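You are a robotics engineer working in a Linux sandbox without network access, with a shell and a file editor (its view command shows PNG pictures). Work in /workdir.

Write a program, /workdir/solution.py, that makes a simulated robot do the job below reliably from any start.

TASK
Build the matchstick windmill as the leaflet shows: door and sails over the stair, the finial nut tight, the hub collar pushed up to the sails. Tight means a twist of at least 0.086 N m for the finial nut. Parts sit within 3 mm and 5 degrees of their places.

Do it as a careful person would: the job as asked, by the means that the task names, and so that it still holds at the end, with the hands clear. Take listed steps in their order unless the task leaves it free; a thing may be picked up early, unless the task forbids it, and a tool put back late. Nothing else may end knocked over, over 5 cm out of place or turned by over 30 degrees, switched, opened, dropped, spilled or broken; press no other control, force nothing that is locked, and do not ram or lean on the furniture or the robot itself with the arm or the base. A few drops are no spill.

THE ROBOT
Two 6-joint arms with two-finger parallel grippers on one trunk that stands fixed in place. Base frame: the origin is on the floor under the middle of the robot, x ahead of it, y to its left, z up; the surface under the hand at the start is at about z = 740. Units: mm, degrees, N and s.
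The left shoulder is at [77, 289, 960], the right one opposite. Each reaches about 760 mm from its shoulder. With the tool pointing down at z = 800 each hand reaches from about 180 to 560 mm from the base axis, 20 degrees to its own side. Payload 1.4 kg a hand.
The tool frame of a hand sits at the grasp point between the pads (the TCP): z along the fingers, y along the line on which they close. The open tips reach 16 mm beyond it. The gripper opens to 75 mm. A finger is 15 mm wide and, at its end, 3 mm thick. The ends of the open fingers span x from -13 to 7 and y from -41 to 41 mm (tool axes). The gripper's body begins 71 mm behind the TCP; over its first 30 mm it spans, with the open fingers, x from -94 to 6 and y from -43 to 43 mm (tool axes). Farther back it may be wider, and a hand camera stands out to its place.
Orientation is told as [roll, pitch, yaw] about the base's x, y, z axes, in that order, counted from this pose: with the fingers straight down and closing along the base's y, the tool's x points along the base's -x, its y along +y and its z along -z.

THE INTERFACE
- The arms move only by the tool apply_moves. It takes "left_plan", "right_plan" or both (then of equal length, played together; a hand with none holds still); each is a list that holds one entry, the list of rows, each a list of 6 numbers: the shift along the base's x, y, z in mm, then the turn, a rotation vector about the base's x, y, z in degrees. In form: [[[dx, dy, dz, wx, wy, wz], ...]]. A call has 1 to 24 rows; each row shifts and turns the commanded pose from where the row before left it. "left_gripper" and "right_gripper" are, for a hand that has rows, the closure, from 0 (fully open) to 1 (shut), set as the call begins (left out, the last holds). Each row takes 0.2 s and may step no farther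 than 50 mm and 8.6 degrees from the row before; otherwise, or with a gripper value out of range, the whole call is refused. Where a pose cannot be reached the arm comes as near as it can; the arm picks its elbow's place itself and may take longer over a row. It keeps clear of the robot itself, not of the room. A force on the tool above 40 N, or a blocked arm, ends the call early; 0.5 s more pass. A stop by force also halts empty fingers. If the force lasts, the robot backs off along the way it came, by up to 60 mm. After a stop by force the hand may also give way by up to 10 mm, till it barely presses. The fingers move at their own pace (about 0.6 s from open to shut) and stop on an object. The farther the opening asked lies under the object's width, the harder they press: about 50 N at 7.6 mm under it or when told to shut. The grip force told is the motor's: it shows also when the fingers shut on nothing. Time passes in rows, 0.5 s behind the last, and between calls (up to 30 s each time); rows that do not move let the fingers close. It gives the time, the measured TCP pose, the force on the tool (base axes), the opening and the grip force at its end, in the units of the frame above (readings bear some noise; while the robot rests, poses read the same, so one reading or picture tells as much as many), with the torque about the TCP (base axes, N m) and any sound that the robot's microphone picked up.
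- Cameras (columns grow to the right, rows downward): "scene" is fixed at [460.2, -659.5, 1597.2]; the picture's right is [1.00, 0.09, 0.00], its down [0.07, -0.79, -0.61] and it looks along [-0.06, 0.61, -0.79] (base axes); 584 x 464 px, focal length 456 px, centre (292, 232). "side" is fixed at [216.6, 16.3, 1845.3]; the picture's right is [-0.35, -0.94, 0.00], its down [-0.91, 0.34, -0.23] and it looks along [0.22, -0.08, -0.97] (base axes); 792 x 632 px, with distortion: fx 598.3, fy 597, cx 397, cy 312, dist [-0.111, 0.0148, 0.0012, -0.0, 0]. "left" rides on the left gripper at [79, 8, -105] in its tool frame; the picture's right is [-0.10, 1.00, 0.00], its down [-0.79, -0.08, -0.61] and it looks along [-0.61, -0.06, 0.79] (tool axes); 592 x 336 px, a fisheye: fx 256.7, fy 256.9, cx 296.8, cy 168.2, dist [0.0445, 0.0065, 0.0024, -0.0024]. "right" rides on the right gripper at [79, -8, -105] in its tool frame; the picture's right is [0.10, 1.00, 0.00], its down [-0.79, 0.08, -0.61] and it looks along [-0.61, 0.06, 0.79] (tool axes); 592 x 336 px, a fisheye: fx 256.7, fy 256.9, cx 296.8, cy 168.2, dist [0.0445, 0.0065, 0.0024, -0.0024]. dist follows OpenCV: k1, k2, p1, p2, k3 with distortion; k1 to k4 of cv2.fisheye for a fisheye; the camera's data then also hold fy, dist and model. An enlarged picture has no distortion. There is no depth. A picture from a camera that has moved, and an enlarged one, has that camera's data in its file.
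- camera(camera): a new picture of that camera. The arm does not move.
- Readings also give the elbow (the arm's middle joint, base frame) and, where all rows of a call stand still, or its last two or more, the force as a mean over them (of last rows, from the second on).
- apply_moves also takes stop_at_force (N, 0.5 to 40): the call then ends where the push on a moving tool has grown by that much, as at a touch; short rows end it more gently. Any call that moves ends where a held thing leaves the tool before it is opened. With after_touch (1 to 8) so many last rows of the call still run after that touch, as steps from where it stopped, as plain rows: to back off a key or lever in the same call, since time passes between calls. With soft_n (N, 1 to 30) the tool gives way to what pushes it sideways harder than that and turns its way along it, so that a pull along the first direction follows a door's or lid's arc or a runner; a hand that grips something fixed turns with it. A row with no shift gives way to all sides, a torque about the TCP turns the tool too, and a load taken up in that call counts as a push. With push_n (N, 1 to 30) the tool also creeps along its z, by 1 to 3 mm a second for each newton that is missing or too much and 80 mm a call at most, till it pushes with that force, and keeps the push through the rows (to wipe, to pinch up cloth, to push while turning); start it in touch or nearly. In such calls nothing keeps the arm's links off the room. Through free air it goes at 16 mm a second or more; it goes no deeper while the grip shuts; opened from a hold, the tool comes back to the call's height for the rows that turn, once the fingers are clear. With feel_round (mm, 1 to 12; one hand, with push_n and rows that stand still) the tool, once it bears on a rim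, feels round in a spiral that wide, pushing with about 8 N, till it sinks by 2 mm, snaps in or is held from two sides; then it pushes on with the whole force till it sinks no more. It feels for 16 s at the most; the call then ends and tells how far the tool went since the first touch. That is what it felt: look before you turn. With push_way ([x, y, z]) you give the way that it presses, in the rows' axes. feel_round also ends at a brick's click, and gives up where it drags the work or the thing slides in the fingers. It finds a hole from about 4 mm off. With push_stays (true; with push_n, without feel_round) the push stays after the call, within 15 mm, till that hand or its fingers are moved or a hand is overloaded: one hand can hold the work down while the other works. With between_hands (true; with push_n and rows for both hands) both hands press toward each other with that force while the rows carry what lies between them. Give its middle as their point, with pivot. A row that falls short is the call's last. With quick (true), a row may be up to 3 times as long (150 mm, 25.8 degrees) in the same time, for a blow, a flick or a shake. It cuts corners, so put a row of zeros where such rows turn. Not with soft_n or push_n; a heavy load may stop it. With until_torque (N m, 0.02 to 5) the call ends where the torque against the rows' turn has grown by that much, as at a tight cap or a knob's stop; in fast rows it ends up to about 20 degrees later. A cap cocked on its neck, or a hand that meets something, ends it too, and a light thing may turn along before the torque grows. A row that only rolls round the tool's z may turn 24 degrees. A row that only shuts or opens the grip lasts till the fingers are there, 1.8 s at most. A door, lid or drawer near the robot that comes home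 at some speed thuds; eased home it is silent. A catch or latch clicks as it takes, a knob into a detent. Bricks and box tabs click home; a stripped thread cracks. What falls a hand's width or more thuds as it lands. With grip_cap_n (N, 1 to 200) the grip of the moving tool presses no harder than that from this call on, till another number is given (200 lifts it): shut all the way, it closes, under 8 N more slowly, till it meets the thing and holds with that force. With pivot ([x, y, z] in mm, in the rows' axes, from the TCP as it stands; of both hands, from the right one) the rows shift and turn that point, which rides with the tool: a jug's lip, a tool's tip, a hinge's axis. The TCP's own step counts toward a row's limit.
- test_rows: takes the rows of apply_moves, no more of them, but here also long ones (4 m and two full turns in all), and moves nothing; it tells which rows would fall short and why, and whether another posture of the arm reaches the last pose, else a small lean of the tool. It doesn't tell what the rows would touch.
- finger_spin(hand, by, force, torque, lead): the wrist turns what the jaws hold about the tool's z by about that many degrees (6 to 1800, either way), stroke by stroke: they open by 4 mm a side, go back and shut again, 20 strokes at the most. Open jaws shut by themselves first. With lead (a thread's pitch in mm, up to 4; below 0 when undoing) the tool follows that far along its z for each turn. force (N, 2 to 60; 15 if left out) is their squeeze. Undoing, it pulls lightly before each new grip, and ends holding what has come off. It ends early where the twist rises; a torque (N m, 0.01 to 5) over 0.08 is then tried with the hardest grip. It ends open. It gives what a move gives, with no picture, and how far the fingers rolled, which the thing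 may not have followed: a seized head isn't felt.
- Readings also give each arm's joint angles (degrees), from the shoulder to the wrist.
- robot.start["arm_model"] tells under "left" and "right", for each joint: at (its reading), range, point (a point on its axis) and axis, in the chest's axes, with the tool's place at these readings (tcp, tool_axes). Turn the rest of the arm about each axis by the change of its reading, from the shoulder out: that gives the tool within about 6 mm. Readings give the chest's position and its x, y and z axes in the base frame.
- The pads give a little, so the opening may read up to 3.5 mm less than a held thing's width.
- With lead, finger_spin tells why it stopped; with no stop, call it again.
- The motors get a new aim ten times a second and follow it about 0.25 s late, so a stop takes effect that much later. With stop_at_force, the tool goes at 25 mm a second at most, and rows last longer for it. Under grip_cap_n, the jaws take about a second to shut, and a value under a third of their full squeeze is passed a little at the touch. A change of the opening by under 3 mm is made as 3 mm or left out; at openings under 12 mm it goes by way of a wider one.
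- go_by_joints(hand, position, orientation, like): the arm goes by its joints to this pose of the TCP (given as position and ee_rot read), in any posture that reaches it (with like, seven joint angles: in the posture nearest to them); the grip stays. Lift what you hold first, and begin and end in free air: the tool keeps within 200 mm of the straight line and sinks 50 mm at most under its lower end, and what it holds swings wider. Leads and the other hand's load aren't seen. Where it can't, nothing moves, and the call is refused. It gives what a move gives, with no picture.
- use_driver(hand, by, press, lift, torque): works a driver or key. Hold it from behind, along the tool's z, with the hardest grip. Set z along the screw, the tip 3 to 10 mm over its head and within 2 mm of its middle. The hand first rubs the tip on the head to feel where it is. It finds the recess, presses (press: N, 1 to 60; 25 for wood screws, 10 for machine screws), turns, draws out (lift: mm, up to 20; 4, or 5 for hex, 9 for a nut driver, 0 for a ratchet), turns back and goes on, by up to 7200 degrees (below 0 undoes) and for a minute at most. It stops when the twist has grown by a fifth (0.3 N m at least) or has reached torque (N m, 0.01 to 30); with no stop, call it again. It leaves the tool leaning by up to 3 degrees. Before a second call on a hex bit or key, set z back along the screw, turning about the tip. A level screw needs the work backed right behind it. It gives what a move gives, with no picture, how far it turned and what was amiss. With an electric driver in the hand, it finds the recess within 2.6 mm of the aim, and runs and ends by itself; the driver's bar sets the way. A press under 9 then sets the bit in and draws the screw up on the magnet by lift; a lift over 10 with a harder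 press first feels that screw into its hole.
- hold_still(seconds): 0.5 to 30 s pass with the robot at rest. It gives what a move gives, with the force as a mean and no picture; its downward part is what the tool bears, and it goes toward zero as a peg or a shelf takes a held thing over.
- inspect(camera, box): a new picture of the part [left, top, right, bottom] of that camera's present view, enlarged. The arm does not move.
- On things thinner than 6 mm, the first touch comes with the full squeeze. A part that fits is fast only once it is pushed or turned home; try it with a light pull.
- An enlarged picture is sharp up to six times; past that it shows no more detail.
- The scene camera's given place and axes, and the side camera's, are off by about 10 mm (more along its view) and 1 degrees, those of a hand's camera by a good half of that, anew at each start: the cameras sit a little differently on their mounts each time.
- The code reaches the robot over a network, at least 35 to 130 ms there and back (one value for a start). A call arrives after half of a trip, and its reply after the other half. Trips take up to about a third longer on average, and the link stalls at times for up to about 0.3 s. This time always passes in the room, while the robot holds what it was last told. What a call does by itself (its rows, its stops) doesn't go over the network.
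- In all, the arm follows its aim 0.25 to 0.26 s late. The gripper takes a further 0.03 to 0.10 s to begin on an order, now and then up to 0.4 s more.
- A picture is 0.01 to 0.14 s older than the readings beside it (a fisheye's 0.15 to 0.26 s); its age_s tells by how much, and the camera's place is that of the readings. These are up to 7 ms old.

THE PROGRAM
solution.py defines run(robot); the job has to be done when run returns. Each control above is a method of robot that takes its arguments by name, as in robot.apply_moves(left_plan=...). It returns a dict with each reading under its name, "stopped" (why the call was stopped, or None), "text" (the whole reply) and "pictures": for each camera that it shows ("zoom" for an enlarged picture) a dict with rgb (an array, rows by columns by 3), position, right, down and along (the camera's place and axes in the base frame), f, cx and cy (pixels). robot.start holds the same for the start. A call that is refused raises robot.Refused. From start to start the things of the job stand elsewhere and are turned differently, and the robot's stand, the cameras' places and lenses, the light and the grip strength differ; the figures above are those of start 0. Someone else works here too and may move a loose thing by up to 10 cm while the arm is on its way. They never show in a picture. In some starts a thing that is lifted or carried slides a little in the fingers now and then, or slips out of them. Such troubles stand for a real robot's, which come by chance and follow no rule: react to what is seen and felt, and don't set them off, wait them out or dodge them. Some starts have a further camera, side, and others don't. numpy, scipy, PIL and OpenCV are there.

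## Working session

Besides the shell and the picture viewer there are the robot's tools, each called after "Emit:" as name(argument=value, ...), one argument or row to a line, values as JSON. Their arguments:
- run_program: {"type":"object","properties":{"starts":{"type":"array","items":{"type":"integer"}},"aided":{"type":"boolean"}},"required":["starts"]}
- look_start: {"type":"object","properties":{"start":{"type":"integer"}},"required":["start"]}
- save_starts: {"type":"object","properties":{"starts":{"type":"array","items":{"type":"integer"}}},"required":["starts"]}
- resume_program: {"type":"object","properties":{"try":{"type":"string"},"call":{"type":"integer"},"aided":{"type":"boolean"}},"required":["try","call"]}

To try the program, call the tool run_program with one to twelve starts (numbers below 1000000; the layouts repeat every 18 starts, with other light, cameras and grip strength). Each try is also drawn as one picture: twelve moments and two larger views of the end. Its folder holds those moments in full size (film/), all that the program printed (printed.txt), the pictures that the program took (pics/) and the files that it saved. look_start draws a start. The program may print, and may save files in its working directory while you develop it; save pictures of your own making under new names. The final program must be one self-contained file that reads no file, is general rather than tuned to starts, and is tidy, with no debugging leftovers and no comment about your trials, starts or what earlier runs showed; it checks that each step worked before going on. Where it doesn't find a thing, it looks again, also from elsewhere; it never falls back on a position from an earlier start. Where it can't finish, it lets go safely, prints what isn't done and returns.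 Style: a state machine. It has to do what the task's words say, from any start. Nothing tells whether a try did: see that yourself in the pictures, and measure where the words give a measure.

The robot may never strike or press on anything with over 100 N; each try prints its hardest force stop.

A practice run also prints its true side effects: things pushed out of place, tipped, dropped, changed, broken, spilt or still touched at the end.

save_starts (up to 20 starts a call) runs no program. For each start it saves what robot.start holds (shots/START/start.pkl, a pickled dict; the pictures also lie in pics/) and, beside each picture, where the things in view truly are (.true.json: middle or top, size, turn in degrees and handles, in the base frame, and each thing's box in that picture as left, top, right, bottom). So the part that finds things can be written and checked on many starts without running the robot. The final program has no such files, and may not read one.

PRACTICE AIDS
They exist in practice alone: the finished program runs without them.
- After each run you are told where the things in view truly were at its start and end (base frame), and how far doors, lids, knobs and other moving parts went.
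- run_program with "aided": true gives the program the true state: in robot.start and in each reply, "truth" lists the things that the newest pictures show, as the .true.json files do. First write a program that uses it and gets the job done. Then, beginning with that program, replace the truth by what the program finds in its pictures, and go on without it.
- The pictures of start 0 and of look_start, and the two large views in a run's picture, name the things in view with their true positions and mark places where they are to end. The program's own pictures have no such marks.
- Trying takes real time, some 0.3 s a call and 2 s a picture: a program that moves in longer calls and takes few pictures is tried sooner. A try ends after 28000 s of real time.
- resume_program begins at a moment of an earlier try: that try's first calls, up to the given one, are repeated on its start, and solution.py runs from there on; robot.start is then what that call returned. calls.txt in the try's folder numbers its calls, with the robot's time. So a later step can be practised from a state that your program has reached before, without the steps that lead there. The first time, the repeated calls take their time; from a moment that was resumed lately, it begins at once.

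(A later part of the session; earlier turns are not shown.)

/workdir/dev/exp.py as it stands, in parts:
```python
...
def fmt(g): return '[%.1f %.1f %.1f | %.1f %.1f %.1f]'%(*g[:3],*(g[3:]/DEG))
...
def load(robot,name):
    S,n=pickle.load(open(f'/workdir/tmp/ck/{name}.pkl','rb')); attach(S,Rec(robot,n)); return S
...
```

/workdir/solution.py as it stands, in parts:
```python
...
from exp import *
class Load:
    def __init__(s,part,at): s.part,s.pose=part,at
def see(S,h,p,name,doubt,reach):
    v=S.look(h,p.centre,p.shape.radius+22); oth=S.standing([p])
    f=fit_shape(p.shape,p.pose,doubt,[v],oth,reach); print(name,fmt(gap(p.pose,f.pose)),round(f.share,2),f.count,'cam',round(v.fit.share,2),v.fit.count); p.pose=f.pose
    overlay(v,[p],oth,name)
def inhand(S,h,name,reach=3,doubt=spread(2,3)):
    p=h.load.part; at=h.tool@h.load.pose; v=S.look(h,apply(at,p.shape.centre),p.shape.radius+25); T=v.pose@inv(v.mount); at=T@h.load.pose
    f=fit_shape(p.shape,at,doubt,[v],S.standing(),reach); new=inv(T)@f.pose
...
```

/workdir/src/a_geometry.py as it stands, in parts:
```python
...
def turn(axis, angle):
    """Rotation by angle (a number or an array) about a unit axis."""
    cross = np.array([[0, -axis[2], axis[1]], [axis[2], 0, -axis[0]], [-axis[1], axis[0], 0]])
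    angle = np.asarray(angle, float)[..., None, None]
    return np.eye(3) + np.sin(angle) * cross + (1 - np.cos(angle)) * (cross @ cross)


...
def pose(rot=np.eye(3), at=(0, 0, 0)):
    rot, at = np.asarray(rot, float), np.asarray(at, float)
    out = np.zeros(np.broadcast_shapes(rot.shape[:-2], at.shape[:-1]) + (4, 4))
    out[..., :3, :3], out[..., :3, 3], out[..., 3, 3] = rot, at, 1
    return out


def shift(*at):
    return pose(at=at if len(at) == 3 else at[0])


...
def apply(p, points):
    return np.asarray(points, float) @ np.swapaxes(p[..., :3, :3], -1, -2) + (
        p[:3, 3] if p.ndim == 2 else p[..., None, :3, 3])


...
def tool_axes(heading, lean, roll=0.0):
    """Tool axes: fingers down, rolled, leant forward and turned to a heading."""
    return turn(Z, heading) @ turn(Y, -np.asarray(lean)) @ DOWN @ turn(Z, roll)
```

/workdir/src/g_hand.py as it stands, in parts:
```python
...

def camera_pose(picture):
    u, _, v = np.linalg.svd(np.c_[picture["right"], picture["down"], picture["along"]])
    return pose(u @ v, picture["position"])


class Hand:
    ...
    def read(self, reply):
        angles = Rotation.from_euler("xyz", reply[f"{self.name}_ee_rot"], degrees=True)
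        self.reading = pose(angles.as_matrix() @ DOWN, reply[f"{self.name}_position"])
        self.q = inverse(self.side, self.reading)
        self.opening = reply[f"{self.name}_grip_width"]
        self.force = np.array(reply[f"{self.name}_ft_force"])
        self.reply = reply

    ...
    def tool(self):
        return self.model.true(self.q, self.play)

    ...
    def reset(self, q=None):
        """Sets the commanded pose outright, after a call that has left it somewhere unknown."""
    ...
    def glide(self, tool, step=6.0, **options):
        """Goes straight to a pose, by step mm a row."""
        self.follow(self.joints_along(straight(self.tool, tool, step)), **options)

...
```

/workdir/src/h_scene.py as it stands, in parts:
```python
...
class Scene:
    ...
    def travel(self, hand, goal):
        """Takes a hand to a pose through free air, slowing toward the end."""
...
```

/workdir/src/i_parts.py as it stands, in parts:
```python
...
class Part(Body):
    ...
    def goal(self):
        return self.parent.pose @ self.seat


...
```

Emit:
resume_program(
  try="009_start0",
  call=33,
)

```text
start 0: the program crashed; ended at 68 s after 12 calls; force stops 0; side effects: mill tier is still touched; picture: runs/010_start0/film.png
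truly, at the start (base frame, mm): door tier middle [522.0, 294.0, 772.0], turned -36.0 degrees; wide tier middle [306.0, 31.0, 768.0], turned -115.0 degrees; mill gallery middle [343.0, 188.0, 766.0], turned 92.0 degrees; medium tier middle [562.0, 138.0, 772.0], turned -32.0 degrees; narrow tier middle [513.0, 434.0, 772.0], turned -128.0 degrees; door stair middle [599.0, 263.0, 758.0], turned -99.0 degrees; mill head middle [529.0, -172.0, 781.0], turned -40.0 degrees; mill roof middle [594.0, -401.0, 759.0], turned 0.0 degrees; tail vane middle [543.0, -335.0, 778.0], turned -90.0 degrees; wind shaft middle [401.0, -110.0, 760.0], turned -90.0 degrees; sail arm middle [493.0, -302.0, 764.0], turned -94.0 degrees; sail arm middle [374.0, -245.0, 818.0], turned 178.0 degrees; hub collar middle [374.0, -340.0, 763.0], turned -90.0 degrees; finial nut middle [557.0, -95.0, 761.0], turned -7.0 degrees; rubbing cork middle [319.0, -532.0, 771.0], turned -90.0 degrees; burnisher middle [389.0, -532.0, 779.0], turned -90.0 degrees
truly, at the end (base frame, mm): door tier middle [496.0, 26.0, 810.0], turned -90.0 degrees; wide tier middle [306.0, 31.0, 768.0], turned -115.0 degrees; mill gallery middle [343.0, 188.0, 766.0], turned 92.0 degrees; medium tier middle [562.0, 138.0, 772.0], turned -32.0 degrees; narrow tier middle [513.0, 434.0, 772.0], turned -128.0 degrees; door stair middle [599.0, 263.0, 758.0], turned -99.0 degrees; mill head middle [529.0, -172.0, 781.0], turned -40.0 degrees; mill roof middle [594.0, -401.0, 759.0], turned 0.0 degrees; tail vane middle [543.0, -335.0, 778.0], turned -90.0 degrees; wind shaft middle [401.0, -110.0, 760.0], turned -90.0 degrees; sail arm middle [493.0, -302.0, 764.0], turned -94.0 degrees; sail arm middle [374.0, -245.0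, 818.0], turned 175.0 degrees; hub collar middle [374.0, -340.0, 763.0], turned -90.0 degrees; finial nut middle [557.0, -98.0, 760.0], turned -90.0 degrees; mill ground middle [489.0, 30.0, 763.0], turned -90.0 degrees; windmill kit board middle [474.0, 30.0, 759.0], turned -90.0 degrees
left 58 74 [-0.2 -0.2 25.3 | -162.2 -67.2 -14.2]
pre [0.2 0.2 0.0 | -0.1 -0.0 0.2] 0.95 190 cam 0.88 128
miss [1.2 0.4 -0.0 | -0.1 0.1 -0.1]
at [-0.0 -0.1 -0.0 | -0.1 -0.0 -0.0] 0.97 194 cam 0.82 124
58.2 24.7
shut slip [-0.5 -0.0 1.1 | -0.1 -0.1 -0.1] 0.94 155 cam 0.8 122 open 58.2
lifted slip [-0.3 0.1 0.2 | 0.1 0.2 0.1] 0.94 189 cam 0.86 179 open 58.2
hover slip [0.2 -0.5 0.6 | -0.1 -0.1 0.3] 0.94 189 cam 0.8 276 open 58.2
off [-3.5 -3.2 24.9 | -0.0 -0.1 0.0]
Traceback (most recent call last):
  File "solution.py", line 25, in run
    at=inhand(S,h,'hover'); print('off',fmt(gap(goal,at))); save(S,'hover')
                                                            ~~~~^^^^^^^^^^^
  File "/workdir/dev/exp.py", line 23, in save
    pickle.dump((S,r.n),open(f'/workdir/tmp/ck/{run}_{name}.pkl','wb')); attach(S,r); print('CK',run,name,r.n)
    ~~~~~~~~~~~^^^^^^^^^^^^^^^^^^^^^^^^^^^^^^^^^^^^^^^^^^^^^^^^^^^^^^^^
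_pickle.PicklingError: Can't pickle <class '<run_path>.Load'>: import of module '<run_path>' failed
```

```bash
cd /workdir && python3 - <<'E'
s=open('src/g_hand.py').read()
s=s.replace('''def camera_pose(''','''class Load:
    """A part in a hand, with its pose in the tool's frame."""

    def __init__(self, part, at):
        self.part, self.pose = part, at


def camera_pose(''')
open('src/g_hand.py','w').write(s)
s=open('solution.py').read()
a=s.index('class Load'); b=s.index('def see'); c=s.index('def run')
open('dev/exp.py','a').write(s[b:c])
open('solution.py','w').write(s[:a]+s[c:])
E
```

```text
(no output)
```

Emit:
resume_program(
  try="009_start0",
  call=33,
)

```text
start 0: the program ran to its end; ended at 87 s after 15 calls; force stops 0; side effects: mill tier is still touched; picture: runs/011_start0/film.png
truly, at the start (base frame, mm): door tier middle [522.0, 294.0, 772.0], turned -36.0 degrees; wide tier middle [306.0, 31.0, 768.0], turned -115.0 degrees; mill gallery middle [343.0, 188.0, 766.0], turned 92.0 degrees; medium tier middle [562.0, 138.0, 772.0], turned -32.0 degrees; narrow tier middle [513.0, 434.0, 772.0], turned -128.0 degrees; door stair middle [599.0, 263.0, 758.0], turned -99.0 degrees; mill head middle [529.0, -172.0, 781.0], turned -40.0 degrees; mill roof middle [594.0, -401.0, 759.0], turned 0.0 degrees; tail vane middle [543.0, -335.0, 778.0], turned -90.0 degrees; wind shaft middle [401.0, -110.0, 760.0], turned -90.0 degrees; sail arm middle [493.0, -302.0, 764.0], turned -94.0 degrees; sail arm middle [374.0, -245.0, 818.0], turned 178.0 degrees; hub collar middle [374.0, -340.0, 763.0], turned -90.0 degrees; finial nut middle [557.0, -95.0, 761.0], turned -7.0 degrees; rubbing cork middle [319.0, -532.0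, 771.0], turned -90.0 degrees; burnisher middle [389.0, -532.0, 779.0], turned -90.0 degrees
truly, at the end (base frame, mm): door tier middle [500.0, 30.0, 785.0], turned -92.0 degrees; wide tier middle [306.0, 31.0, 768.0], turned -115.0 degrees; mill gallery middle [343.0, 188.0, 766.0], turned 92.0 degrees; medium tier middle [562.0, 138.0, 772.0], turned -32.0 degrees; narrow tier middle [513.0, 434.0, 772.0], turned -128.0 degrees; door stair middle [599.0, 263.0, 758.0], turned -99.0 degrees; mill head middle [529.0, -172.0, 781.0], turned -40.0 degrees; mill roof middle [594.0, -401.0, 759.0], turned 0.0 degrees; tail vane middle [543.0, -335.0, 778.0], turned -90.0 degrees; wind shaft middle [401.0, -110.0, 760.0], turned -90.0 degrees; sail arm middle [493.0, -302.0, 764.0], turned -94.0 degrees; sail arm middle [374.0, -245.0, 818.0], turned 177.0 degrees; hub collar middle [374.0, -340.0, 763.0], turned -90.0 degrees; finial nut middle [557.0, -98.0, 760.0], turned -90.0 degrees; mill ground middle [489.0, 31.0, 763.0], turned -90.0 degrees; windmill kit board middle [474.0, 30.0, 759.0], turned -90.0 degrees
left 58 74 [-0.2 -0.2 25.3 | -162.2 -67.2 -14.2]
pre [0.2 0.2 0.0 | -0.1 -0.0 0.3] 0.96 193 cam 0.88 128
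miss [0.5 0.3 0.1 | -0.1 -0.1 0.1]
at [-0.0 -0.1 -0.0 | -0.1 -0.0 -0.1] 0.95 187 cam 0.84 125
57.7 24.9
shut slip [0.5 0.2 0.1 | -0.1 -0.1 0.2] 0.9 148 cam 0.83 128 open 57.7
lifted slip [0.0 -0.1 0.1 | 0.1 0.1 -0.1] 0.93 186 cam 0.87 180 open 57.7
hover slip [0.0 -0.1 0.1 | 0.0 0.0 0.1] 0.94 187 cam 0.85 322 open 57.7
off [-0.9 -1.5 24.5 | 0.2 -0.1 0.0]
CK 011_start0 hover 45
off [0.3 -0.1 14.2 | -0.1 -0.0 -0.1]
  <47 apply_moves> None | the left tool went since the first touch: [0.7, 0.0, -0.7]
off [2.1 3.1 -3.0 | 1.0 -0.6 -1.0] [-7.1  2.8  9.7] 87.3
in slip [-0.4 -0.4 0.7 | -1.3 1.0 -0.2] 0.94 154 cam 0.73 198 open 58.0
off [0.3 0.5 -1.0 | -0.4 0.4 -1.5]
```

```bash
cd /workdir && cat > solution.py <<'E'
import sys; sys.path.insert(0,'/workdir/dev')
from exp import *
def run(robot):
    S=load(robot,'011_start0_hover'); p=S.parts[1]; h=S.hands[0]; goal=p.goal()
    def to(x,y,z,yaw=0,step=3): h.glide(shift(x,y,z)@goal@pose(turn(Z,yaw*DEG))@inv(h.load.pose),step)
    def off(): return fmt(gap(goal,h.tool@h.load.pose))
    for x,y,yaw in [(1,0,0),(2,0,0),(3,0,0),(-1,0,0),(-2,0,0),(-3,0,0),(0,1,0),(0,2,0),(0,3,0),(0,-2,0),(0,-3,0),(0,0,3),(0,0,6),(0,0,9),(2,2,0),(4,0,0)]:
        to(x,y,22,yaw); to(x,y,12.5,yaw,2); a=off(); to(x,y,4,yaw,2); b=off(); f=h.force; to(x,y,-3,yaw,2); print((x,y,yaw),a,b,f,off(),h.force)
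        h.glide(shift(0,0,22)@h.tool,4)
    inhand(S,h,'end')
    # underside
    o=S.hands[1]; T=h.tool
    S.travel(h,pose(tool_axes(-60*DEG,85*DEG),(380,60,960))); P=apply(h.tool@h.load.pose,(0,0,0)); print(h.tool@h.load.pose)
    z=S.robot.inspect(camera='right',box=[0,0,592,336])
E
```

```text
(no output)
```

Emit:
resume_program(
  try="011_start0",
  call=45,
)

```text
start 0: the program ran to its end; ended at 206 s after 84 calls; force stops 0; side effects: mill tier is still touched; picture: runs/012_start0/film.png
truly, at the start (base frame, mm): door tier middle [522.0, 294.0, 772.0], turned -36.0 degrees; wide tier middle [306.0, 31.0, 768.0], turned -115.0 degrees; mill gallery middle [343.0, 188.0, 766.0], turned 92.0 degrees; medium tier middle [562.0, 138.0, 772.0], turned -32.0 degrees; narrow tier middle [513.0, 434.0, 772.0], turned -128.0 degrees; door stair middle [599.0, 263.0, 758.0], turned -99.0 degrees; mill head middle [529.0, -172.0, 781.0], turned -40.0 degrees; mill roof middle [594.0, -401.0, 759.0], turned 0.0 degrees; tail vane middle [543.0, -335.0, 778.0], turned -90.0 degrees; wind shaft middle [401.0, -110.0, 760.0], turned -90.0 degrees; sail arm middle [493.0, -302.0, 764.0], turned -94.0 degrees; sail arm middle [374.0, -245.0, 818.0], turned 178.0 degrees; hub collar middle [374.0, -340.0, 763.0], turned -90.0 degrees; finial nut middle [557.0, -95.0, 761.0], turned -7.0 degrees; rubbing cork middle [319.0, -532.0, 771.0], turned -90.0 degrees; burnisher middle [389.0, -532.0, 779.0], turned -90.0 degrees
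truly, at the end (base frame, mm): door tier middle [372.0, 74.0, 959.0], turned 35.0 degrees; wide tier middle [306.0, 31.0, 768.0], turned -115.0 degrees; mill gallery middle [343.0, 188.0, 766.0], turned 92.0 degrees; medium tier middle [562.0, 138.0, 772.0], turned -32.0 degrees; narrow tier middle [513.0, 434.0, 772.0], turned -128.0 degrees; door stair middle [599.0, 263.0, 758.0], turned -99.0 degrees; mill head middle [529.0, -172.0, 781.0], turned -40.0 degrees; mill roof middle [594.0, -401.0, 759.0], turned 0.0 degrees; tail vane middle [544.0, -335.0, 778.0], turned -90.0 degrees; wind shaft middle [401.0, -110.0, 760.0], turned -90.0 degrees; sail arm middle [493.0, -302.0, 764.0], turned -94.0 degrees; sail arm middle [374.0, -245.0, 818.0], turned 170.0 degrees; hub collar middle [374.0, -340.0, 763.0], turned -90.0 degrees; finial nut middle [557.0, -98.0, 760.0], turned -90.0 degrees; mill ground middle [489.0, 31.0, 763.0], turned -90.0 degrees; windmill kit board middle [474.0, 30.0, 759.0], turned -90.0 degrees
(1, 0, 0) [1.2 -0.6 12.5 | -0.1 -0.0 -0.0] [-0.2 0.8 1.6 | 0.1 0.2 -0.1] [-2.2  1.3  0.1] [1.5 0.1 -0.4 | -0.1 -0.1 -0.0] [-4.   2.9  1.2]
(2, 0, 0) [1.7 -0.1 12.4 | -0.0 0.0 0.0] [2.4 -0.7 10.4 | -0.1 -0.1 0.0] [-1.  -1.   5.6] [3.0 0.6 8.9 | 0.0 -0.3 0.1] [-1.4 -1.1  6.3]
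(3, 0, 0) [2.6 0.2 11.3 | 0.0 0.1 -0.1] [4.5 -0.4 10.1 | 0.1 -0.4 -0.1] [ 2.5 -3.6  6. ] [4.1 0.4 7.3 | 0.1 -0.5 0.0] [-1.2 -0.9  7.5]
(-1, 0, 0) [-2.4 0.7 10.2 | 0.1 0.2 -0.2] [-0.0 -1.2 10.4 | -0.4 -0.4 0.1] [-5.3  3.9  3.1] [1.1 -0.3 9.7 | 0.5 -1.3 -0.3] [ 1.3 -3.1  8.3]
(-2, 0, 0) [-2.5 0.2 11.6 | -0.2 -0.1 -0.0] [-0.7 -0.2 4.7 | 0.0 -0.2 -0.0] [-4.6  3.6  0.9] [-0.9 -0.9 -0.5 | -0.2 -0.4 -0.1] [ 2.1 -2.2  4.4]
(-3, 0, 0) [-6.1 3.1 12.3 | 0.7 0.7 0.1] [-5.5 2.6 9.0 | 0.5 0.4 0.1] [ 1.2 -1.   6.6] [-4.8 2.4 9.2 | 0.5 0.2 0.1] [-1.4 -0.5  7.3]
(0, 1, 0) [-0.0 0.7 13.0 | -0.3 -0.4 -0.0] [1.6 -0.5 10.4 | -0.6 -0.7 0.0] [-5.7  4.8  2.2] [1.7 0.4 9.0 | -0.5 -0.6 0.1] [-0.4  0.3  5.5]
(0, 2, 0) [-0.9 3.3 11.3 | 0.1 0.0 0.0] [1.8 0.7 10.5 | -0.5 -0.6 -0.0] [-4.2  3.3  2.5] [0.8 1.6 0.0 | -0.5 -0.5 -0.0] [-0.8  0.7  2.9]
(0, 3, 0) [1.3 2.8 14.2 | -0.4 -0.4 0.1] [3.4 0.4 10.8 | -0.8 -1.0 0.0] [-1.7  3.2  2.3] [4.1 1.3 9.7 | -0.1 -1.6 -0.2] [-1.9  0.8  7.1]
(0, -2, 0) [-1.7 -0.4 11.2 | 0.1 0.1 0.0] [3.2 -4.6 10.4 | -0.5 -0.6 0.0] [-2.5  2.3  2.1] [4.3 -4.1 8.9 | 0.1 -1.4 -0.2] [ 2.2 -3.1  8.9]
(0, -3, 0) [-0.3 -2.7 12.1 | 0.0 0.0 0.1] [0.3 -2.4 10.0 | 0.1 -0.2 0.0] [-1.5  0.8  4.7] [-0.7 -3.2 8.7 | 0.3 -0.2 -0.2] [ 0.  -0.8  6.1]
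(0, 0, 3) [0.1 0.6 11.4 | -0.1 -0.1 3.1] [0.8 -0.7 9.3 | -0.3 -0.5 3.0] [-0.2 -0.4  2.9] [0.3 -0.8 8.2 | -0.2 -0.4 2.9] [-1.5  1.2  5. ]
(0, 0, 6) [-1.3 0.2 12.4 | 0.1 0.2 5.9] [-0.7 0.5 9.4 | 0.2 -0.2 5.9] [ 2.3 -3.4  6.6] [-0.6 0.5 9.1 | 0.2 -0.3 6.1] [ 0.3 -3.   7.8]
(0, 0, 9) [-0.8 0.7 11.2 | 0.0 0.1 9.2] [0.1 1.1 10.0 | 0.7 -0.6 8.9] [-0.1 -1.6  5. ] [-1.1 1.6 7.0 | 0.8 -0.4 8.8] [-4.5  2.3  5.9]
(2, 2, 0) [3.3 1.7 13.6 | -0.2 -0.1 -0.1] [2.2 1.9 10.3 | -0.0 -0.2 -0.1] [-0.9  1.9  3.3] [3.2 2.9 9.5 | 0.2 -0.8 0.4] [ 1.5 -3.2  8.5]
(4, 0, 0) [3.4 1.8 10.9 | 0.1 0.0 -0.1] [6.1 -1.9 10.5 | -0.4 -0.4 -0.1] [-2.7  4.7  1.6] [7.2 -1.0 8.8 | 0.1 -1.1 -0.2] [ 2.1 -3.3  7.3]
end slip [-0.3 -0.1 0.2 | 0.1 0.3 -0.0] 0.92 183 cam 0.72 282 open 57.7
[[  0.64  -0.59  -0.49 391.18]
 [  0.29  -0.4    0.87  39.27]
 [ -0.71  -0.7   -0.08 961.12]
 [  0.     0.     0.     1.  ]]
```

```bash
cd /workdir
cat > solution.py <<'E'
import sys; sys.path.insert(0,'/workdir/dev')
from exp import *
def run(robot):
    S=load(robot,'011_start0_hover'); p=S.parts[1]; h=S.hands[0]; goal=p.goal()
    h.reset(); h.glide(shift(0,0,45)@goal@inv(h.load.pose)); rng=np.random.default_rng(0); q0=h.q.copy()
    F=FRICTION; mid=np.zeros(6)
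    for J,runup,n in (([3,4],1.5,1),([3,4],1.5,4),([3,4],1.0,1),([0,1,5],1.2,1),([2],1.5,1)):
        print(J,runup,n); lead=F.copy()
        for t in range(3):
            want=q0+rng.uniform(-1,1,6)*DEG; out=[]; oth=0
            for k in range(4):
                back=h.q+mid; fore=back.copy(); before=h.q.copy()
                back[J]=(want-runup*DEG-F)[J]; fore[J]=(want+lead)[J]; start=fore.copy(); start[J]-=runup*DEG*.7
                h.run([back,back,back]+(list(np.linspace(start,fore,n+1)) if n>1 else [fore])+[fore]); lead[J]=(fore-h.q)[J]
                out.append((h.q-want)[J]/DEG); oth=max(oth,np.abs(np.delete(h.q-before,J)).max()/DEG)
            print('  ',*out,'others',round(oth,2),'lead',lead[J]/DEG)
E
```

```text
(no output)
```

Emit:
resume_program(
  try="011_start0",
  call=45,
)

```text
start 0: the program ran to its end; ended at 176 s after 62 calls; force stops 0; side effects: mill tier is still touched; picture: runs/013_start0/film.png
truly, at the start (base frame, mm): door tier middle [522.0, 294.0, 772.0], turned -36.0 degrees; wide tier middle [306.0, 31.0, 768.0], turned -115.0 degrees; mill gallery middle [343.0, 188.0, 766.0], turned 92.0 degrees; medium tier middle [562.0, 138.0, 772.0], turned -32.0 degrees; narrow tier middle [513.0, 434.0, 772.0], turned -128.0 degrees; door stair middle [599.0, 263.0, 758.0], turned -99.0 degrees; mill head middle [529.0, -172.0, 781.0], turned -40.0 degrees; mill roof middle [594.0, -401.0, 759.0], turned 0.0 degrees; tail vane middle [543.0, -335.0, 778.0], turned -90.0 degrees; wind shaft middle [401.0, -110.0, 760.0], turned -90.0 degrees; sail arm middle [493.0, -302.0, 764.0], turned -94.0 degrees; sail arm middle [374.0, -245.0, 818.0], turned 178.0 degrees; hub collar middle [374.0,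 -340.0, 763.0], turned -90.0 degrees; finial nut middle [557.0, -95.0, 761.0], turned -7.0 degrees; rubbing cork middle [319.0, -532.0, 771.0], turned -90.0 degrees; burnisher middle [389.0, -532.0, 779.0], turned -90.0 degrees
truly, at the end (base frame, mm): door tier middle [464.0, 71.0, 814.0], turned -89.0 degrees; wide tier middle [306.0, 31.0, 768.0], turned -115.0 degrees; mill gallery middle [343.0, 188.0, 766.0], turned 92.0 degrees; medium tier middle [562.0, 138.0, 772.0], turned -32.0 degrees; narrow tier middle [513.0, 434.0, 772.0], turned -128.0 degrees; door stair middle [599.0, 263.0, 758.0], turned -99.0 degrees; mill head middle [529.0, -172.0, 781.0], turned -40.0 degrees; mill roof middle [594.0, -401.0, 759.0], turned 0.0 degrees; tail vane middle [543.0, -335.0, 778.0], turned -90.0 degrees; wind shaft middle [401.0, -110.0, 760.0], turned -90.0 degrees; sail arm middle [493.0, -302.0, 764.0], turned -94.0 degrees; sail arm middle [374.0, -245.0, 818.0], turned 172.0 degrees; hub collar middle [374.0, -340.0, 763.0], turned -90.0 degrees; finial nut middle [557.0, -98.0, 760.0], turned -90.0 degrees; mill ground middle [489.0, 30.0, 763.0], turned -90.0 degrees; windmill kit board middle [474.0, 30.0, 759.0], turned -90.0 degrees
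[3, 4] 1.5 1
   [ 0.18 -0.17] [-0.22 -0.2 ] [0.34 0.05] [-0.43  0.2 ] others 0.26 lead [0.78 0.77]
   [-0.28 -0.08] [ 0.74 -0.21] [-0.02  0.04] [-0.26  0.22] others 0.3 lead [0.59 0.8 ]
   [-0.39 -0.16] [-0.2  -0.01] [0.16 0.13] [ 0.28 -0.15] others 0.48 lead [0.75 1.  ]
[3, 4] 1.5 4
   [ 0.04 -0.05] [ 0.1  -0.15] [ 0.29 -0.02] [-0.    0.15] others 0.45 lead [0.23 0.72]
   [-0.19 -0.08] [ 0.48 -0.04] [-0.11 -0.09] [-0.03  0.01] others 0.14 lead [0.07 0.93]
   [ 0.16 -0.06] [-0.3   0.14] [0.46 0.13] [-0.43 -0.04] others 1.1 lead [0.18 0.76]
[3, 4] 1.0 1
   [ 0.81 -0.28] [-0.52  0.15] [ 0.51 -0.01] [-0.    0.13] others 1.03 lead [-0.15  0.66]
   [-0.13 -0.2 ] [ 0.33 -0.05] [0.02 0.01] [-0.18  0.16] others 1.1 lead [-0.19  0.73]
   [-0.51 -0.18] [0.56 0.06] [-0.2  -0.19] [0.15 0.2 ] others 0.87 lead [-0.19  0.84]
[0, 1, 5] 1.2 1
   [0.3  0.12 0.26] [-0.24 -0.07 -0.44] [ 0.11 -0.18 -0.06] [ 0.05 -0.14  0.32] others 0.48 lead [0.13 1.42 0.52]
   [0.01 0.87 0.11] [ 0.14 -0.04  0.29] [ 0.02 -0.16 -0.1 ] [-0.24 -0.13 -0.29] others 1.05 lead [0.2  0.88 0.51]
   [ 0.17 -0.69  0.05] [-0.05  0.07  0.18] [-0.07  0.09 -0.23] [-0.03  0.55 -0.09] others 0.62 lead [0.18 0.86 0.6 ]
[2] 1.5 1
   [-0.43] [0.81] [-1.41] [0.5] others 1.05 lead [1.23]
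   [-0.51] [-0.69] [0.46] [0.42] others 1.12 lead [1.54]
   [0.24] [0.06] [0.81] [-1.25] others 0.58 lead [1.68]
```

```bash
cd /workdir && cat > solution.py <<'E'
import sys; sys.path.insert(0,'/workdir/dev')
from exp import *
def run(robot):
    S=load(robot,'011_start0_hover'); p=S.parts[1]; h=S.hands[0]; goal=p.goal()
    h.reset(); h.glide(shift(0,0,70)@goal@inv(h.load.pose)); q0=h.q.copy(); log=[]
    def go(cs,tag):
        h.run(list(cs)); log.append((tag,h.command.copy(),h.q.copy(),h.reply)); return (h.q-q0)/DEG
    E=np.eye(6)*DEG
    for j in (3,2,4,1):
        c=q0.copy(); go([c],'c')
        for n in (1,10):
            a=[];b=[]
            for k in range(5):
                a.append(go(np.linspace(c,c-4*E[j],n+1)[1:],'b')[j]+4); r=go(np.linspace(c-4*E[j],c,n+1)[1:],'f'); b.append(r[j])
            print('J',j+1,'n',n,'back',np.array(a),'fore',np.array(b),'all',r)
        a=[]
        for v in np.linspace(0,2,11):
            a.append(go([c-4*E[j]]*3+[c+v*E[j]],'s')[j]-v)
        print('  step to varied aims',np.array(a))
        a=[]
        for v in np.arange(2,6,.2): a.append(go([c+v*E[j]],'r')[j])
        print('  stair',np.array(a))
    pickle.dump(log,open('log.pkl','wb'))
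E
```

```text
(no output)
```

Emit:
resume_program(
  try="011_start0",
  call=45,
)

```text
start 0: the program ran to its end; ended at 340 s after 210 calls; force stops 0; side effects: mill tier is still touched; picture: runs/014_start0/film.png
truly, at the start (base frame, mm): door tier middle [522.0, 294.0, 772.0], turned -36.0 degrees; wide tier middle [306.0, 31.0, 768.0], turned -115.0 degrees; mill gallery middle [343.0, 188.0, 766.0], turned 92.0 degrees; medium tier middle [562.0, 138.0, 772.0], turned -32.0 degrees; narrow tier middle [513.0, 434.0, 772.0], turned -128.0 degrees; door stair middle [599.0, 263.0, 758.0], turned -99.0 degrees; mill head middle [529.0, -172.0, 781.0], turned -40.0 degrees; mill roof middle [594.0, -401.0, 759.0], turned 0.0 degrees; tail vane middle [543.0, -335.0, 778.0], turned -90.0 degrees; wind shaft middle [401.0, -110.0, 760.0], turned -90.0 degrees; sail arm middle [493.0, -302.0, 764.0], turned -94.0 degrees; sail arm middle [374.0, -245.0, 818.0], turned 178.0 degrees; hub collar middle [374.0, -340.0, 763.0], turned -90.0 degrees; finial nut middle [557.0, -95.0, 761.0], turned -7.0 degrees; rubbing cork middle [319.0, -532.0, 771.0], turned -90.0 degrees; burnisher middle [389.0, -532.0, 779.0], turned -90.0 degrees
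truly, at the end (base frame, mm): door tier middle [488.0, 39.0, 808.0], turned -90.0 degrees; wide tier middle [306.0, 31.0, 768.0], turned -115.0 degrees; mill gallery middle [343.0, 188.0, 766.0], turned 92.0 degrees; medium tier middle [562.0, 138.0, 772.0], turned -32.0 degrees; narrow tier middle [513.0, 434.0, 772.0], turned -128.0 degrees; door stair middle [599.0, 263.0, 758.0], turned -99.0 degrees; mill head middle [529.0, -172.0, 781.0], turned -40.0 degrees; mill roof middle [594.0, -401.0, 759.0], turned 0.0 degrees; tail vane middle [543.0, -335.0, 778.0], turned -90.0 degrees; wind shaft middle [401.0, -110.0, 760.0], turned -90.0 degrees; sail arm middle [493.0, -302.0, 764.0], turned -94.0 degrees; sail arm middle [374.0, -245.0, 818.0], turned 172.0 degrees; hub collar middle [374.0, -340.0, 763.0], turned -90.0 degrees; finial nut middle [557.0, -98.0, 760.0], turned -90.0 degrees; mill ground middle [489.0, 30.0, 763.0], turned -90.0 degrees; windmill kit board middle [474.0, 30.0, 759.0], turned -90.0 degrees
J 4 n 1 back [1.11 1.43 1.44 1.14 0.69] fore [-0.81 -0.19 -0.9  -1.68 -1.18] all [ 0.07  0.3   1.18 -1.18  0.02  0.01]
J 4 n 10 back [ 0.54  0.56  0.34 -0.45  0.48] fore [-0.78 -0.36 -0.75 -0.41 -1.31] all [ 0.09  0.17  0.46 -1.31  0.06  0.08]
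  step to varied aims [-0.69 -0.92 -1.14 -0.99 -1.29 -1.18 -0.81 -0.97 -0.24 -0.58 -1.15]
  stair [1.33 1.49 1.58 1.66 2.42 2.38 2.63 2.55 2.59 3.19 3.14 3.59 4.06 4.3  4.19 4.62 4.63 4.94 5.16 5.52]
J 3 n 1 back [-1.09 -2.64 -0.65  0.03  0.69] fore [-1.77 -1.86 -2.21 -0.62  0.23] all [0.05 0.51 0.23 0.07 0.05 0.07]
J 3 n 10 back [0.61 0.19 0.07 0.94 1.05] fore [-0.58  0.09  0.02 -1.12 -0.4 ] all [ 0.08  0.41 -0.4  -0.1  -0.    0.07]
  step to varied aims [-1.18 -1.03 -0.22 -0.36 -1.25 -1.22 -0.3   0.15 -1.12 -0.31 -0.1 ]
  stair [1.99 2.59 2.85 2.77 2.69 2.95 3.55 3.47 3.24 3.45 3.64 3.87 4.02 4.1  4.22 4.86 4.86 4.84 5.15 5.01]
J 5 n 1 back [0.6  0.92 1.02 1.12 1.02] fore [-1.28 -1.17 -1.17 -1.18 -1.17] all [ 0.15  0.38 -0.62  0.72 -1.17  0.06]
J 5 n 10 back [0.61 0.51 0.58 0.61 0.71] fore [-0.97 -0.78 -0.78 -0.88 -0.98] all [-0.02  0.26  0.05  0.04 -0.98 -0.03]
  step to varied aims [-1.28 -1.28 -1.18 -1.28 -1.48 -0.97 -1.28 -0.88 -0.99 -0.97 -1.11]
  stair [1.39 1.39 1.6  1.7  2.2  2.22 2.22 2.43 2.73 2.93 3.13 3.43 3.54 3.74 3.94 4.13 4.23 4.44 4.64 4.84]
J 2 n 1 back [2.07 2.43 2.49 2.24 2.12] fore [-2.07 -1.18 -1.04 -1.65 -1.86] all [ 0.09 -1.86 -0.08  0.24  0.2   0.02]
J 2 n 10 back [1.55 1.74 1.85 1.73 2.03] fore [-1.28 -1.16 -1.39 -1.73 -1.46] all [ 0.09 -1.46  0.26 -0.11  0.22 -0.03]
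  step to varied aims [-2.24 -2.05 -2.04 -1.75 -1.3  -0.86 -1.32 -1.49 -1.03 -0.46 -0.61]
  stair [1.49 1.5  1.41 1.51 1.59 1.8  1.81 1.89 2.05 2.5  2.59 3.22 3.27 3.28 3.36 3.47 3.68 4.42 4.5  4.78]
```

```bash
cd /workdir && export OMP_NUM_THREADS=1 OPENBLAS_NUM_THREADS=1; cat > dev/t15.py <<'E'
import sys,pickle; sys.path[:0]=['/workdir/src','/workdir/dev']
from g_hand import *
np.set_printoptions(precision=2, suppress=True, linewidth=170)
L=pickle.load(open('runs/014_start0/log.pkl','rb')); print(L[0][1]/DEG)
for k,(tag,c,q,r) in enumerate(L[:12]+L[32:44]+L[52:64]):
    j=np.delete(r['left_joint angles'],2); print(tag,(c-L[0][1])/DEG,j-L[0][1]/DEG,q/DEG-j,r['left_position'],r['t'])
E
python3 dev/t15.py
```

```text
[ 40.23  56.76  51.4   68.77  98.41 -94.08]
c [0. 0. 0. 0. 0. 0.] [ 0.17  0.14  0.2   0.03 -0.01  0.08] [-0.03 -0.02  0.    0.03  0.04 -0.08] [489.8, 23.6, 851.8] 71.2
b [ 0.  0.  0. -4.  0.  0.] [ 0.17  0.14  0.1  -2.87  0.09  0.08] [-0.04 -0.02  0.1  -0.03 -0.04 -0.05] [499.0, 16.0, 852.9] 72.0
f [0. 0. 0. 0. 0. 0.] [ 0.17  0.14  0.1  -0.87 -0.01  0.08] [ 0.02  0.03 -0.05  0.06  0.08  0.01] [492.7, 20.7, 852.4] 72.8
b [ 0.  0.  0. -4.  0.  0.] [ 0.17  0.14  0.2  -2.67  0.09  0.08] [-0.02 -0.   -0.03  0.09 -0.02  0.01] [498.0, 16.7, 852.8] 73.6
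f [0. 0. 0. 0. 0. 0.] [ 0.07  0.14  0.   -0.17 -0.01  0.08] [ 0.05 -0.03  0.08 -0.02  0.01 -0.07] [491.1, 22.7, 852.5] 74.8
b [ 0.  0.  0. -4.  0.  0.] [ 0.17  0.14  0.   -2.57  0.09  0.08] [-0.04 -0.07  0.12  0.01 -0.03 -0.02] [498.3, 16.6, 853.6] 75.6
f [0. 0. 0. 0. 0. 0.] [ 0.07  0.14 -0.1  -1.07 -0.01  0.08] [ 0.03  0.13 -0.17  0.17  0.06 -0.02] [494.3, 20.3, 853.0] 76.4
b [ 0.  0.  0. -4.  0.  0.] [ 0.17  0.14 -0.1  -2.77  0.09  0.08] [-0.02 -0.07  0.22 -0.09 -0.05 -0.04] [499.1, 15.6, 853.7] 77.2
f [0. 0. 0. 0. 0. 0.] [ 0.17  0.24  0.7  -1.57 -0.01  0.08] [-0.04 -0.05  0.1  -0.12  0.07 -0.07] [493.2, 21.0, 849.0] 78.0
b [ 0.  0.  0. -4.  0.  0.] [ 0.17  0.14  1.   -3.17  0.09  0.08] [-0.04 -0.06  0.14 -0.14 -0.01 -0.08] [497.2, 17.6, 848.9] 78.8
f [0. 0. 0. 0. 0. 0.] [ 0.07  0.24  1.3  -1.27 -0.01  0.08] [-0.    0.06 -0.12  0.08  0.03 -0.07] [490.4, 23.9, 846.1] 79.7
b [ 0.  0.  0. -4.  0.  0.] [ 0.07  0.14  1.1  -3.47  0.09  0.08] [ 0.04  0.   -0.06  0.   -0.02 -0.03] [498.0, 17.2, 848.9] 82.3
r [0. 0. 0. 2. 0. 0.] [ 0.07  0.04  0.    1.33 -0.01 -0.02] [ 0.02  0.04 -0.02 -0.    0.    0.02] [486.9, 26.5, 852.9] 122.3
r [0.  0.  0.  2.2 0.  0. ] [ 0.07  0.04  0.4   1.43 -0.01 -0.02] [-0.03  0.06 -0.11  0.05  0.04  0.04] [485.6, 28.3, 851.3] 123.2
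r [0.  0.  0.  2.4 0.  0. ] [ 0.07  0.14  0.3   1.63 -0.01 -0.02] [-0.03 -0.08  0.13 -0.05 -0.05 -0.03] [484.8, 28.7, 850.9] 124.0
r [0.  0.  0.  2.6 0.  0. ] [ 0.07  0.14  0.4   1.63 -0.01 -0.02] [-0.04 -0.05  0.02  0.03 -0.04 -0.03] [484.6, 29.0, 850.7] 124.8
r [0.  0.  0.  2.8 0.  0. ] [ 0.07  0.04  0.5   2.43 -0.01 -0.02] [ 0.04 -0.01  0.13 -0.01  0.02  0.09] [481.3, 31.1, 850.3] 125.6
r [0. 0. 0. 3. 0. 0.] [ 0.07  0.04  0.5   2.53 -0.01 -0.02] [-0.   -0.08  0.24 -0.16  0.02  0.04] [481.4, 31.5, 850.4] 126.4
r [0.  0.  0.  3.2 0.  0. ] [ 0.07  0.04  0.5   2.63 -0.01 -0.02] [ 0.    0.06 -0.05 -0.01  0.03  0.06] [481.4, 31.5, 850.5] 127.2
r [0.  0.  0.  3.4 0.  0. ] [ 0.07  0.04  0.9   2.63 -0.01 -0.02] [-0.05  0.    0.07 -0.08 -0.04 -0.03] [480.1, 32.9, 848.6] 128.2
r [0.  0.  0.  3.6 0.  0. ] [ 0.07  0.04  0.9   2.73 -0.01 -0.02] [-0.05 -0.05  0.18 -0.15 -0.03 -0.02] [479.7, 33.3, 848.5] 129.0
r [0.  0.  0.  3.8 0.  0. ] [ 0.07  0.04  0.9   3.13 -0.01 -0.02] [0.01 0.03 0.   0.05 0.   0.01] [478.1, 34.1, 848.7] 129.8
r [0. 0. 0. 4. 0. 0.] [ 0.07  0.04  0.9   3.23 -0.01 -0.02] [ 0.03 -0.05  0.13 -0.09  0.    0.04] [477.8, 34.1, 848.8] 130.7
r [0.  0.  0.  4.2 0.  0. ] [ 0.07  0.04  0.8   3.53 -0.01 -0.02] [ 0.04  0.01  0.04  0.06 -0.08  0.08] [476.8, 34.6, 849.1] 131.5
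c [0. 0. 0. 0. 0. 0.] [ 0.07 -0.06 -0.1   1.63 -0.01 -0.02] [ 0.   -0.04  0.14 -0.09  0.01  0.01] [486.4, 27.2, 854.1] 138.9
b [ 0.  0. -4.  0.  0.  0.] [ 0.07 -0.26 -5.    0.63  0.09 -0.02] [-0.05  0.05 -0.09  0.02 -0.06  0.02] [505.9, 11.4, 880.0] 139.7
f [0. 0. 0. 0. 0. 0.] [-0.03  0.04 -1.7   0.73 -0.01 -0.02] [ 0.    0.02 -0.07  0.09  0.06  0.05] [494.9, 21.3, 861.4] 140.5
b [ 0.  0. -4.  0.  0.  0.] [-0.03  0.04 -6.5   0.93  0.09 -0.02] [ 0.    0.04 -0.14  0.07  0.    0.02] [509.4, 9.2, 885.0] 141.5
f [0. 0. 0. 0. 0. 0.] [ 0.07  0.34 -1.7   1.03 -0.01 -0.02] [-0.01  0.08 -0.16  0.1  -0.01  0.03] [493.2, 21.5, 858.5] 142.3
b [ 0.  0. -4.  0.  0.  0.] [-0.03  0.04 -4.6   0.53  0.09 -0.02] [ 0.01  0.01 -0.05  0.01 -0.02  0.07] [504.8, 12.9, 875.6] 143.1
f [0. 0. 0. 0. 0. 0.] [ 0.07  0.34 -2.1   0.93 -0.01 -0.02] [ 0.02  0.08 -0.11  0.07  0.07  0.09] [494.7, 20.1, 860.3] 144.1
b [ 0.  0. -4.  0.  0.  0.] [ 0.07  0.04 -4.3   0.63  0.09 -0.02] [-0.05 -0.15  0.33 -0.13 -0.   -0.02] [502.9, 14.1, 873.7] 144.9
f [0. 0. 0. 0. 0. 0.] [ 0.07  0.44 -0.5   0.23 -0.01 -0.02] [-0.06  0.04 -0.13  0.11  0.03  0.05] [491.8, 23.4, 852.5] 145.7
b [ 0.  0. -4.  0.  0.  0.] [-0.03  0.14 -3.3  -0.07  0.09 -0.02] [ 0.04  0.07 -0.01  0.09  0.03  0.05] [502.0, 15.1, 867.9] 146.5
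f [0. 0. 0. 0. 0. 0.] [ 0.07  0.44  0.2   0.03 -0.01 -0.02] [-0.02  0.06  0.02  0.03  0.07  0.09] [489.6, 24.9, 848.5] 147.2
b [ 0.  0. -4.  0.  0.  0.] [ 0.07  0.14 -3.5  -0.07  0.09 -0.02] [-0.04  0.01  0.1  -0.06  0.01  0.02] [502.7, 14.2, 868.9] 149.9
```

```bash
cd /workdir && cat > solution.py <<'E'
import sys; sys.path.insert(0,'/workdir/dev')
from exp import *
def run(robot):
    S=load(robot,'011_start0_hover'); p=S.parts[1]; h=S.hands[0]; goal=p.goal()
    h.reset(); h.glide(shift(0,0,120)@goal@inv(h.load.pose)); log=[]; E=np.eye(6)*DEG
    def J(): return np.delete(h.reply['left_joint angles'],2)
    def rec(tag): log.append((tag,h.command.copy(),h.q.copy(),h.reply)); return J()-h.command/DEG
    def show(tag,A):
        A=np.array(A); print(tag)
        for j in (1,2,3): print('   J%d'%(j+1),' '.join('%5.1f'%a for a in A[:,j]))
        print('   sd',A.std(0))
    for q3 in (40,95):
        c=np.radians([40,45 if q3<50 else 15,q3,60,98,-60]); h.run(list(np.linspace(h.command,c,12)[1:])+[c]); print('q3',q3)
        A=[]
        for k in range(8): h.read(S.robot.hold_still(seconds=2)); A.append(rec('hold'))
        show('hold',A); A=[]
        for k in range(10): h.run([c]*4); A.append(rec('zero'))
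        show('zero rows',A); A=[]
        for k in range(14): h.run([c+E[5]*.2,c]); A.append(rec('tiny'))
        show('tiny J6',A); A=[]
        for k in range(14): h.run([c+E[5]*5,c+E[5]*5,c]); A.append(rec('j6'))
        show('J6 5deg',A); A=[]
        for k in range(14): h.run([c-E[3]*4,c-E[3]*4,c]); A.append(rec('j4'))
        show('J4',A); A=[]
        for k in range(14): h.run([c-E[2]*4,c-E[2]*4,c]); A.append(rec('j3'))
        show('J3',A); A=[]
        for k in range(10): h.reset(c-E[2]*4); h.reset(c); A.append(rec('gbj'))
        show('J3 by go_by_joints',A)
    pickle.dump(log,open('log.pkl','wb'))
E
```

```text
(no output)
```

Emit:
resume_program(
  try="011_start0",
  call=45,
)

```text
start 0: the program ran to its end; ended at 311 s after 192 calls; force stops 0; side effects: mill tier is still touched; picture: runs/015_start0/film.png
truly, at the start (base frame, mm): door tier middle [522.0, 294.0, 772.0], turned -36.0 degrees; wide tier middle [306.0, 31.0, 768.0], turned -115.0 degrees; mill gallery middle [343.0, 188.0, 766.0], turned 92.0 degrees; medium tier middle [562.0, 138.0, 772.0], turned -32.0 degrees; narrow tier middle [513.0, 434.0, 772.0], turned -128.0 degrees; door stair middle [599.0, 263.0, 758.0], turned -99.0 degrees; mill head middle [529.0, -172.0, 781.0], turned -40.0 degrees; mill roof middle [594.0, -401.0, 759.0], turned 0.0 degrees; tail vane middle [543.0, -335.0, 778.0], turned -90.0 degrees; wind shaft middle [401.0, -110.0, 760.0], turned -90.0 degrees; sail arm middle [493.0, -302.0, 764.0], turned -94.0 degrees; sail arm middle [374.0, -245.0, 818.0], turned 178.0 degrees; hub collar middle [374.0, -340.0, 763.0], turned -90.0 degrees; finial nut middle [557.0, -95.0, 761.0], turned -7.0 degrees; rubbing cork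 middle [319.0, -532.0, 771.0], turned -90.0 degrees; burnisher middle [389.0, -532.0, 779.0], turned -90.0 degrees
truly, at the end (base frame, mm): door tier middle [378.0, 125.0, 946.0], turned -57.0 degrees; wide tier middle [306.0, 31.0, 768.0], turned -115.0 degrees; mill gallery middle [343.0, 188.0, 766.0], turned 92.0 degrees; medium tier middle [562.0, 138.0, 772.0], turned -32.0 degrees; narrow tier middle [513.0, 434.0, 772.0], turned -128.0 degrees; door stair middle [599.0, 263.0, 758.0], turned -99.0 degrees; mill head middle [529.0, -172.0, 781.0], turned -40.0 degrees; mill roof middle [594.0, -401.0, 759.0], turned 0.0 degrees; tail vane middle [543.0, -335.0, 778.0], turned -90.0 degrees; wind shaft middle [401.0, -110.0, 760.0], turned -90.0 degrees; sail arm middle [493.0, -302.0, 764.0], turned -94.0 degrees; sail arm middle [374.0, -245.0, 818.0], turned 172.0 degrees; hub collar middle [374.0, -340.0, 763.0], turned -90.0 degrees; finial nut middle [557.0, -98.0, 760.0], turned -90.0 degrees; mill ground middle [489.0, 30.0, 763.0], turned -90.0 degrees; windmill kit board middle [474.0, 30.0, 759.0], turned -90.0 degrees
   0.8   0.9   0.9   0.7   0.5   0.1   0.0   0.0  -0.1   0.1
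   J3  -0.9  -1.3  -0.9  -1.5  -1.8  -1.4  -0.4   0.3   2.9   1.0   0.1   1.9  -1.7  -0.5
   J4   0.5   1.4   0.6   0.6   0.6   0.9   0.4  -0.2  -0.7  -1.1  -0.9  -0.6   0.3   0.2
   sd [0.06 0.42 1.36 0.71 0.   0.04]
J3 by go_by_joints
   J2   0.3   0.2   0.3   0.4   0.4   0.5   0.4   0.4   0.5   0.5
   J3   0.1   0.5   0.7  -0.7  -0.9   0.0  -0.5  -0.2   0.7  -0.7
   J4   1.0   0.0   0.0   0.4   0.1   0.1   0.4   0.5   0.6   0.6
   sd [0.05 0.09 0.57 0.31 0.05 0.04]
q3 95
hold
   J2   1.4   1.4   1.3   1.3   1.3   1.3   1.2   1.2
   J3  -0.7  -0.6  -0.6  -0.6  -0.5  -0.5  -0.5  -0.4
   J4   0.4   0.4   0.4   0.4   0.4   0.4   0.3   0.3
   sd [0.05 0.07 0.09 0.04 0.   0.  ]
zero rows
   J2   1.2   1.2   1.2   1.2   1.2   1.1   1.1   1.1   1.1   1.1
   J3  -0.4  -0.4  -0.4  -0.4  -0.4  -0.4  -0.3  -0.3  -0.3  -0.3
   J4   0.3   0.3   0.3   0.3   0.3   0.3   0.3   0.3   0.3   0.3
   sd [0.   0.05 0.05 0.   0.   0.  ]
tiny J6
   J2   1.1   1.1   1.1   1.1   1.1   1.0   1.0   1.0   1.0   1.0   1.0   1.0   1.0   1.0
   J3  -0.3  -0.3  -0.3  -0.3  -0.3  -0.3  -0.3  -0.3  -0.2  -0.2  -0.2  -0.2  -0.2  -0.2
   J4   0.3   0.3   0.3   0.3   0.3   0.3   0.3   0.3   0.3   0.3   0.3   0.3   0.2   0.2
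   sd [0.03 0.05 0.05 0.03 0.   0.  ]
J6 5deg
   J2   1.0   1.0   1.0   0.9   0.9   0.9   0.9   0.9   0.9   0.9   0.9   0.9   0.9   0.9
   J3  -0.2  -0.2  -0.2  -0.2  -0.2  -0.2  -0.2  -0.2  -0.2  -0.1  -0.1  -0.1  -0.1  -0.1
   J4   0.2   0.2   0.2   0.2   0.2   0.2   0.2   0.2   0.2   0.0   0.0   0.0   0.0   0.0
   sd [0.05 0.04 0.05 0.1  0.   0.09]
J4
   J2   0.8   0.9   0.8   0.8   0.8   0.8   0.8   0.8   0.8   0.8   0.8   0.8   0.7   0.8
   J3   0.0   0.0   0.0   0.0   0.0   0.0   0.0   0.0   0.0   0.0   0.0   0.0   0.0   0.0
   J4  -1.1  -0.7  -1.0  -1.1  -0.7  -0.8  -0.8  -1.1  -1.1  -1.0  -1.2  -0.8  -0.9  -0.7
   sd [0.09 0.04 0.   0.17 0.05 0.08]
J3
   J2   0.7   0.7   0.7   0.7   0.7   0.7   0.7   0.7   0.7   0.7   0.7   0.7   0.7   0.7
   J3  -0.7  -0.7  -0.3  -0.2  -0.5  -0.4   0.2  -0.8  -0.6  -0.4  -0.3  -0.5  -0.9  -0.3
   J4  -0.1   0.1   0.1   0.0   0.0   0.0  -0.2  -0.1  -0.1  -0.1  -0.1  -0.1  -0.1   0.0
   sd [0.09 0.   0.27 0.08 0.05 0.  ]
J3 by go_by_joints
   J2   0.6   0.6   0.6   0.6   0.6   0.6   0.6   0.6   0.6   0.6
   J3  -0.7  -0.4  -0.2  -0.4  -0.4  -0.3  -0.3  -0.5  -0.7  -0.2
   J4   0.0   0.0   0.0   0.0  -0.1   0.0   0.0   0.1   0.0  -0.1
   sd [0.03 0.   0.17 0.05 0.05 0.  ]
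```

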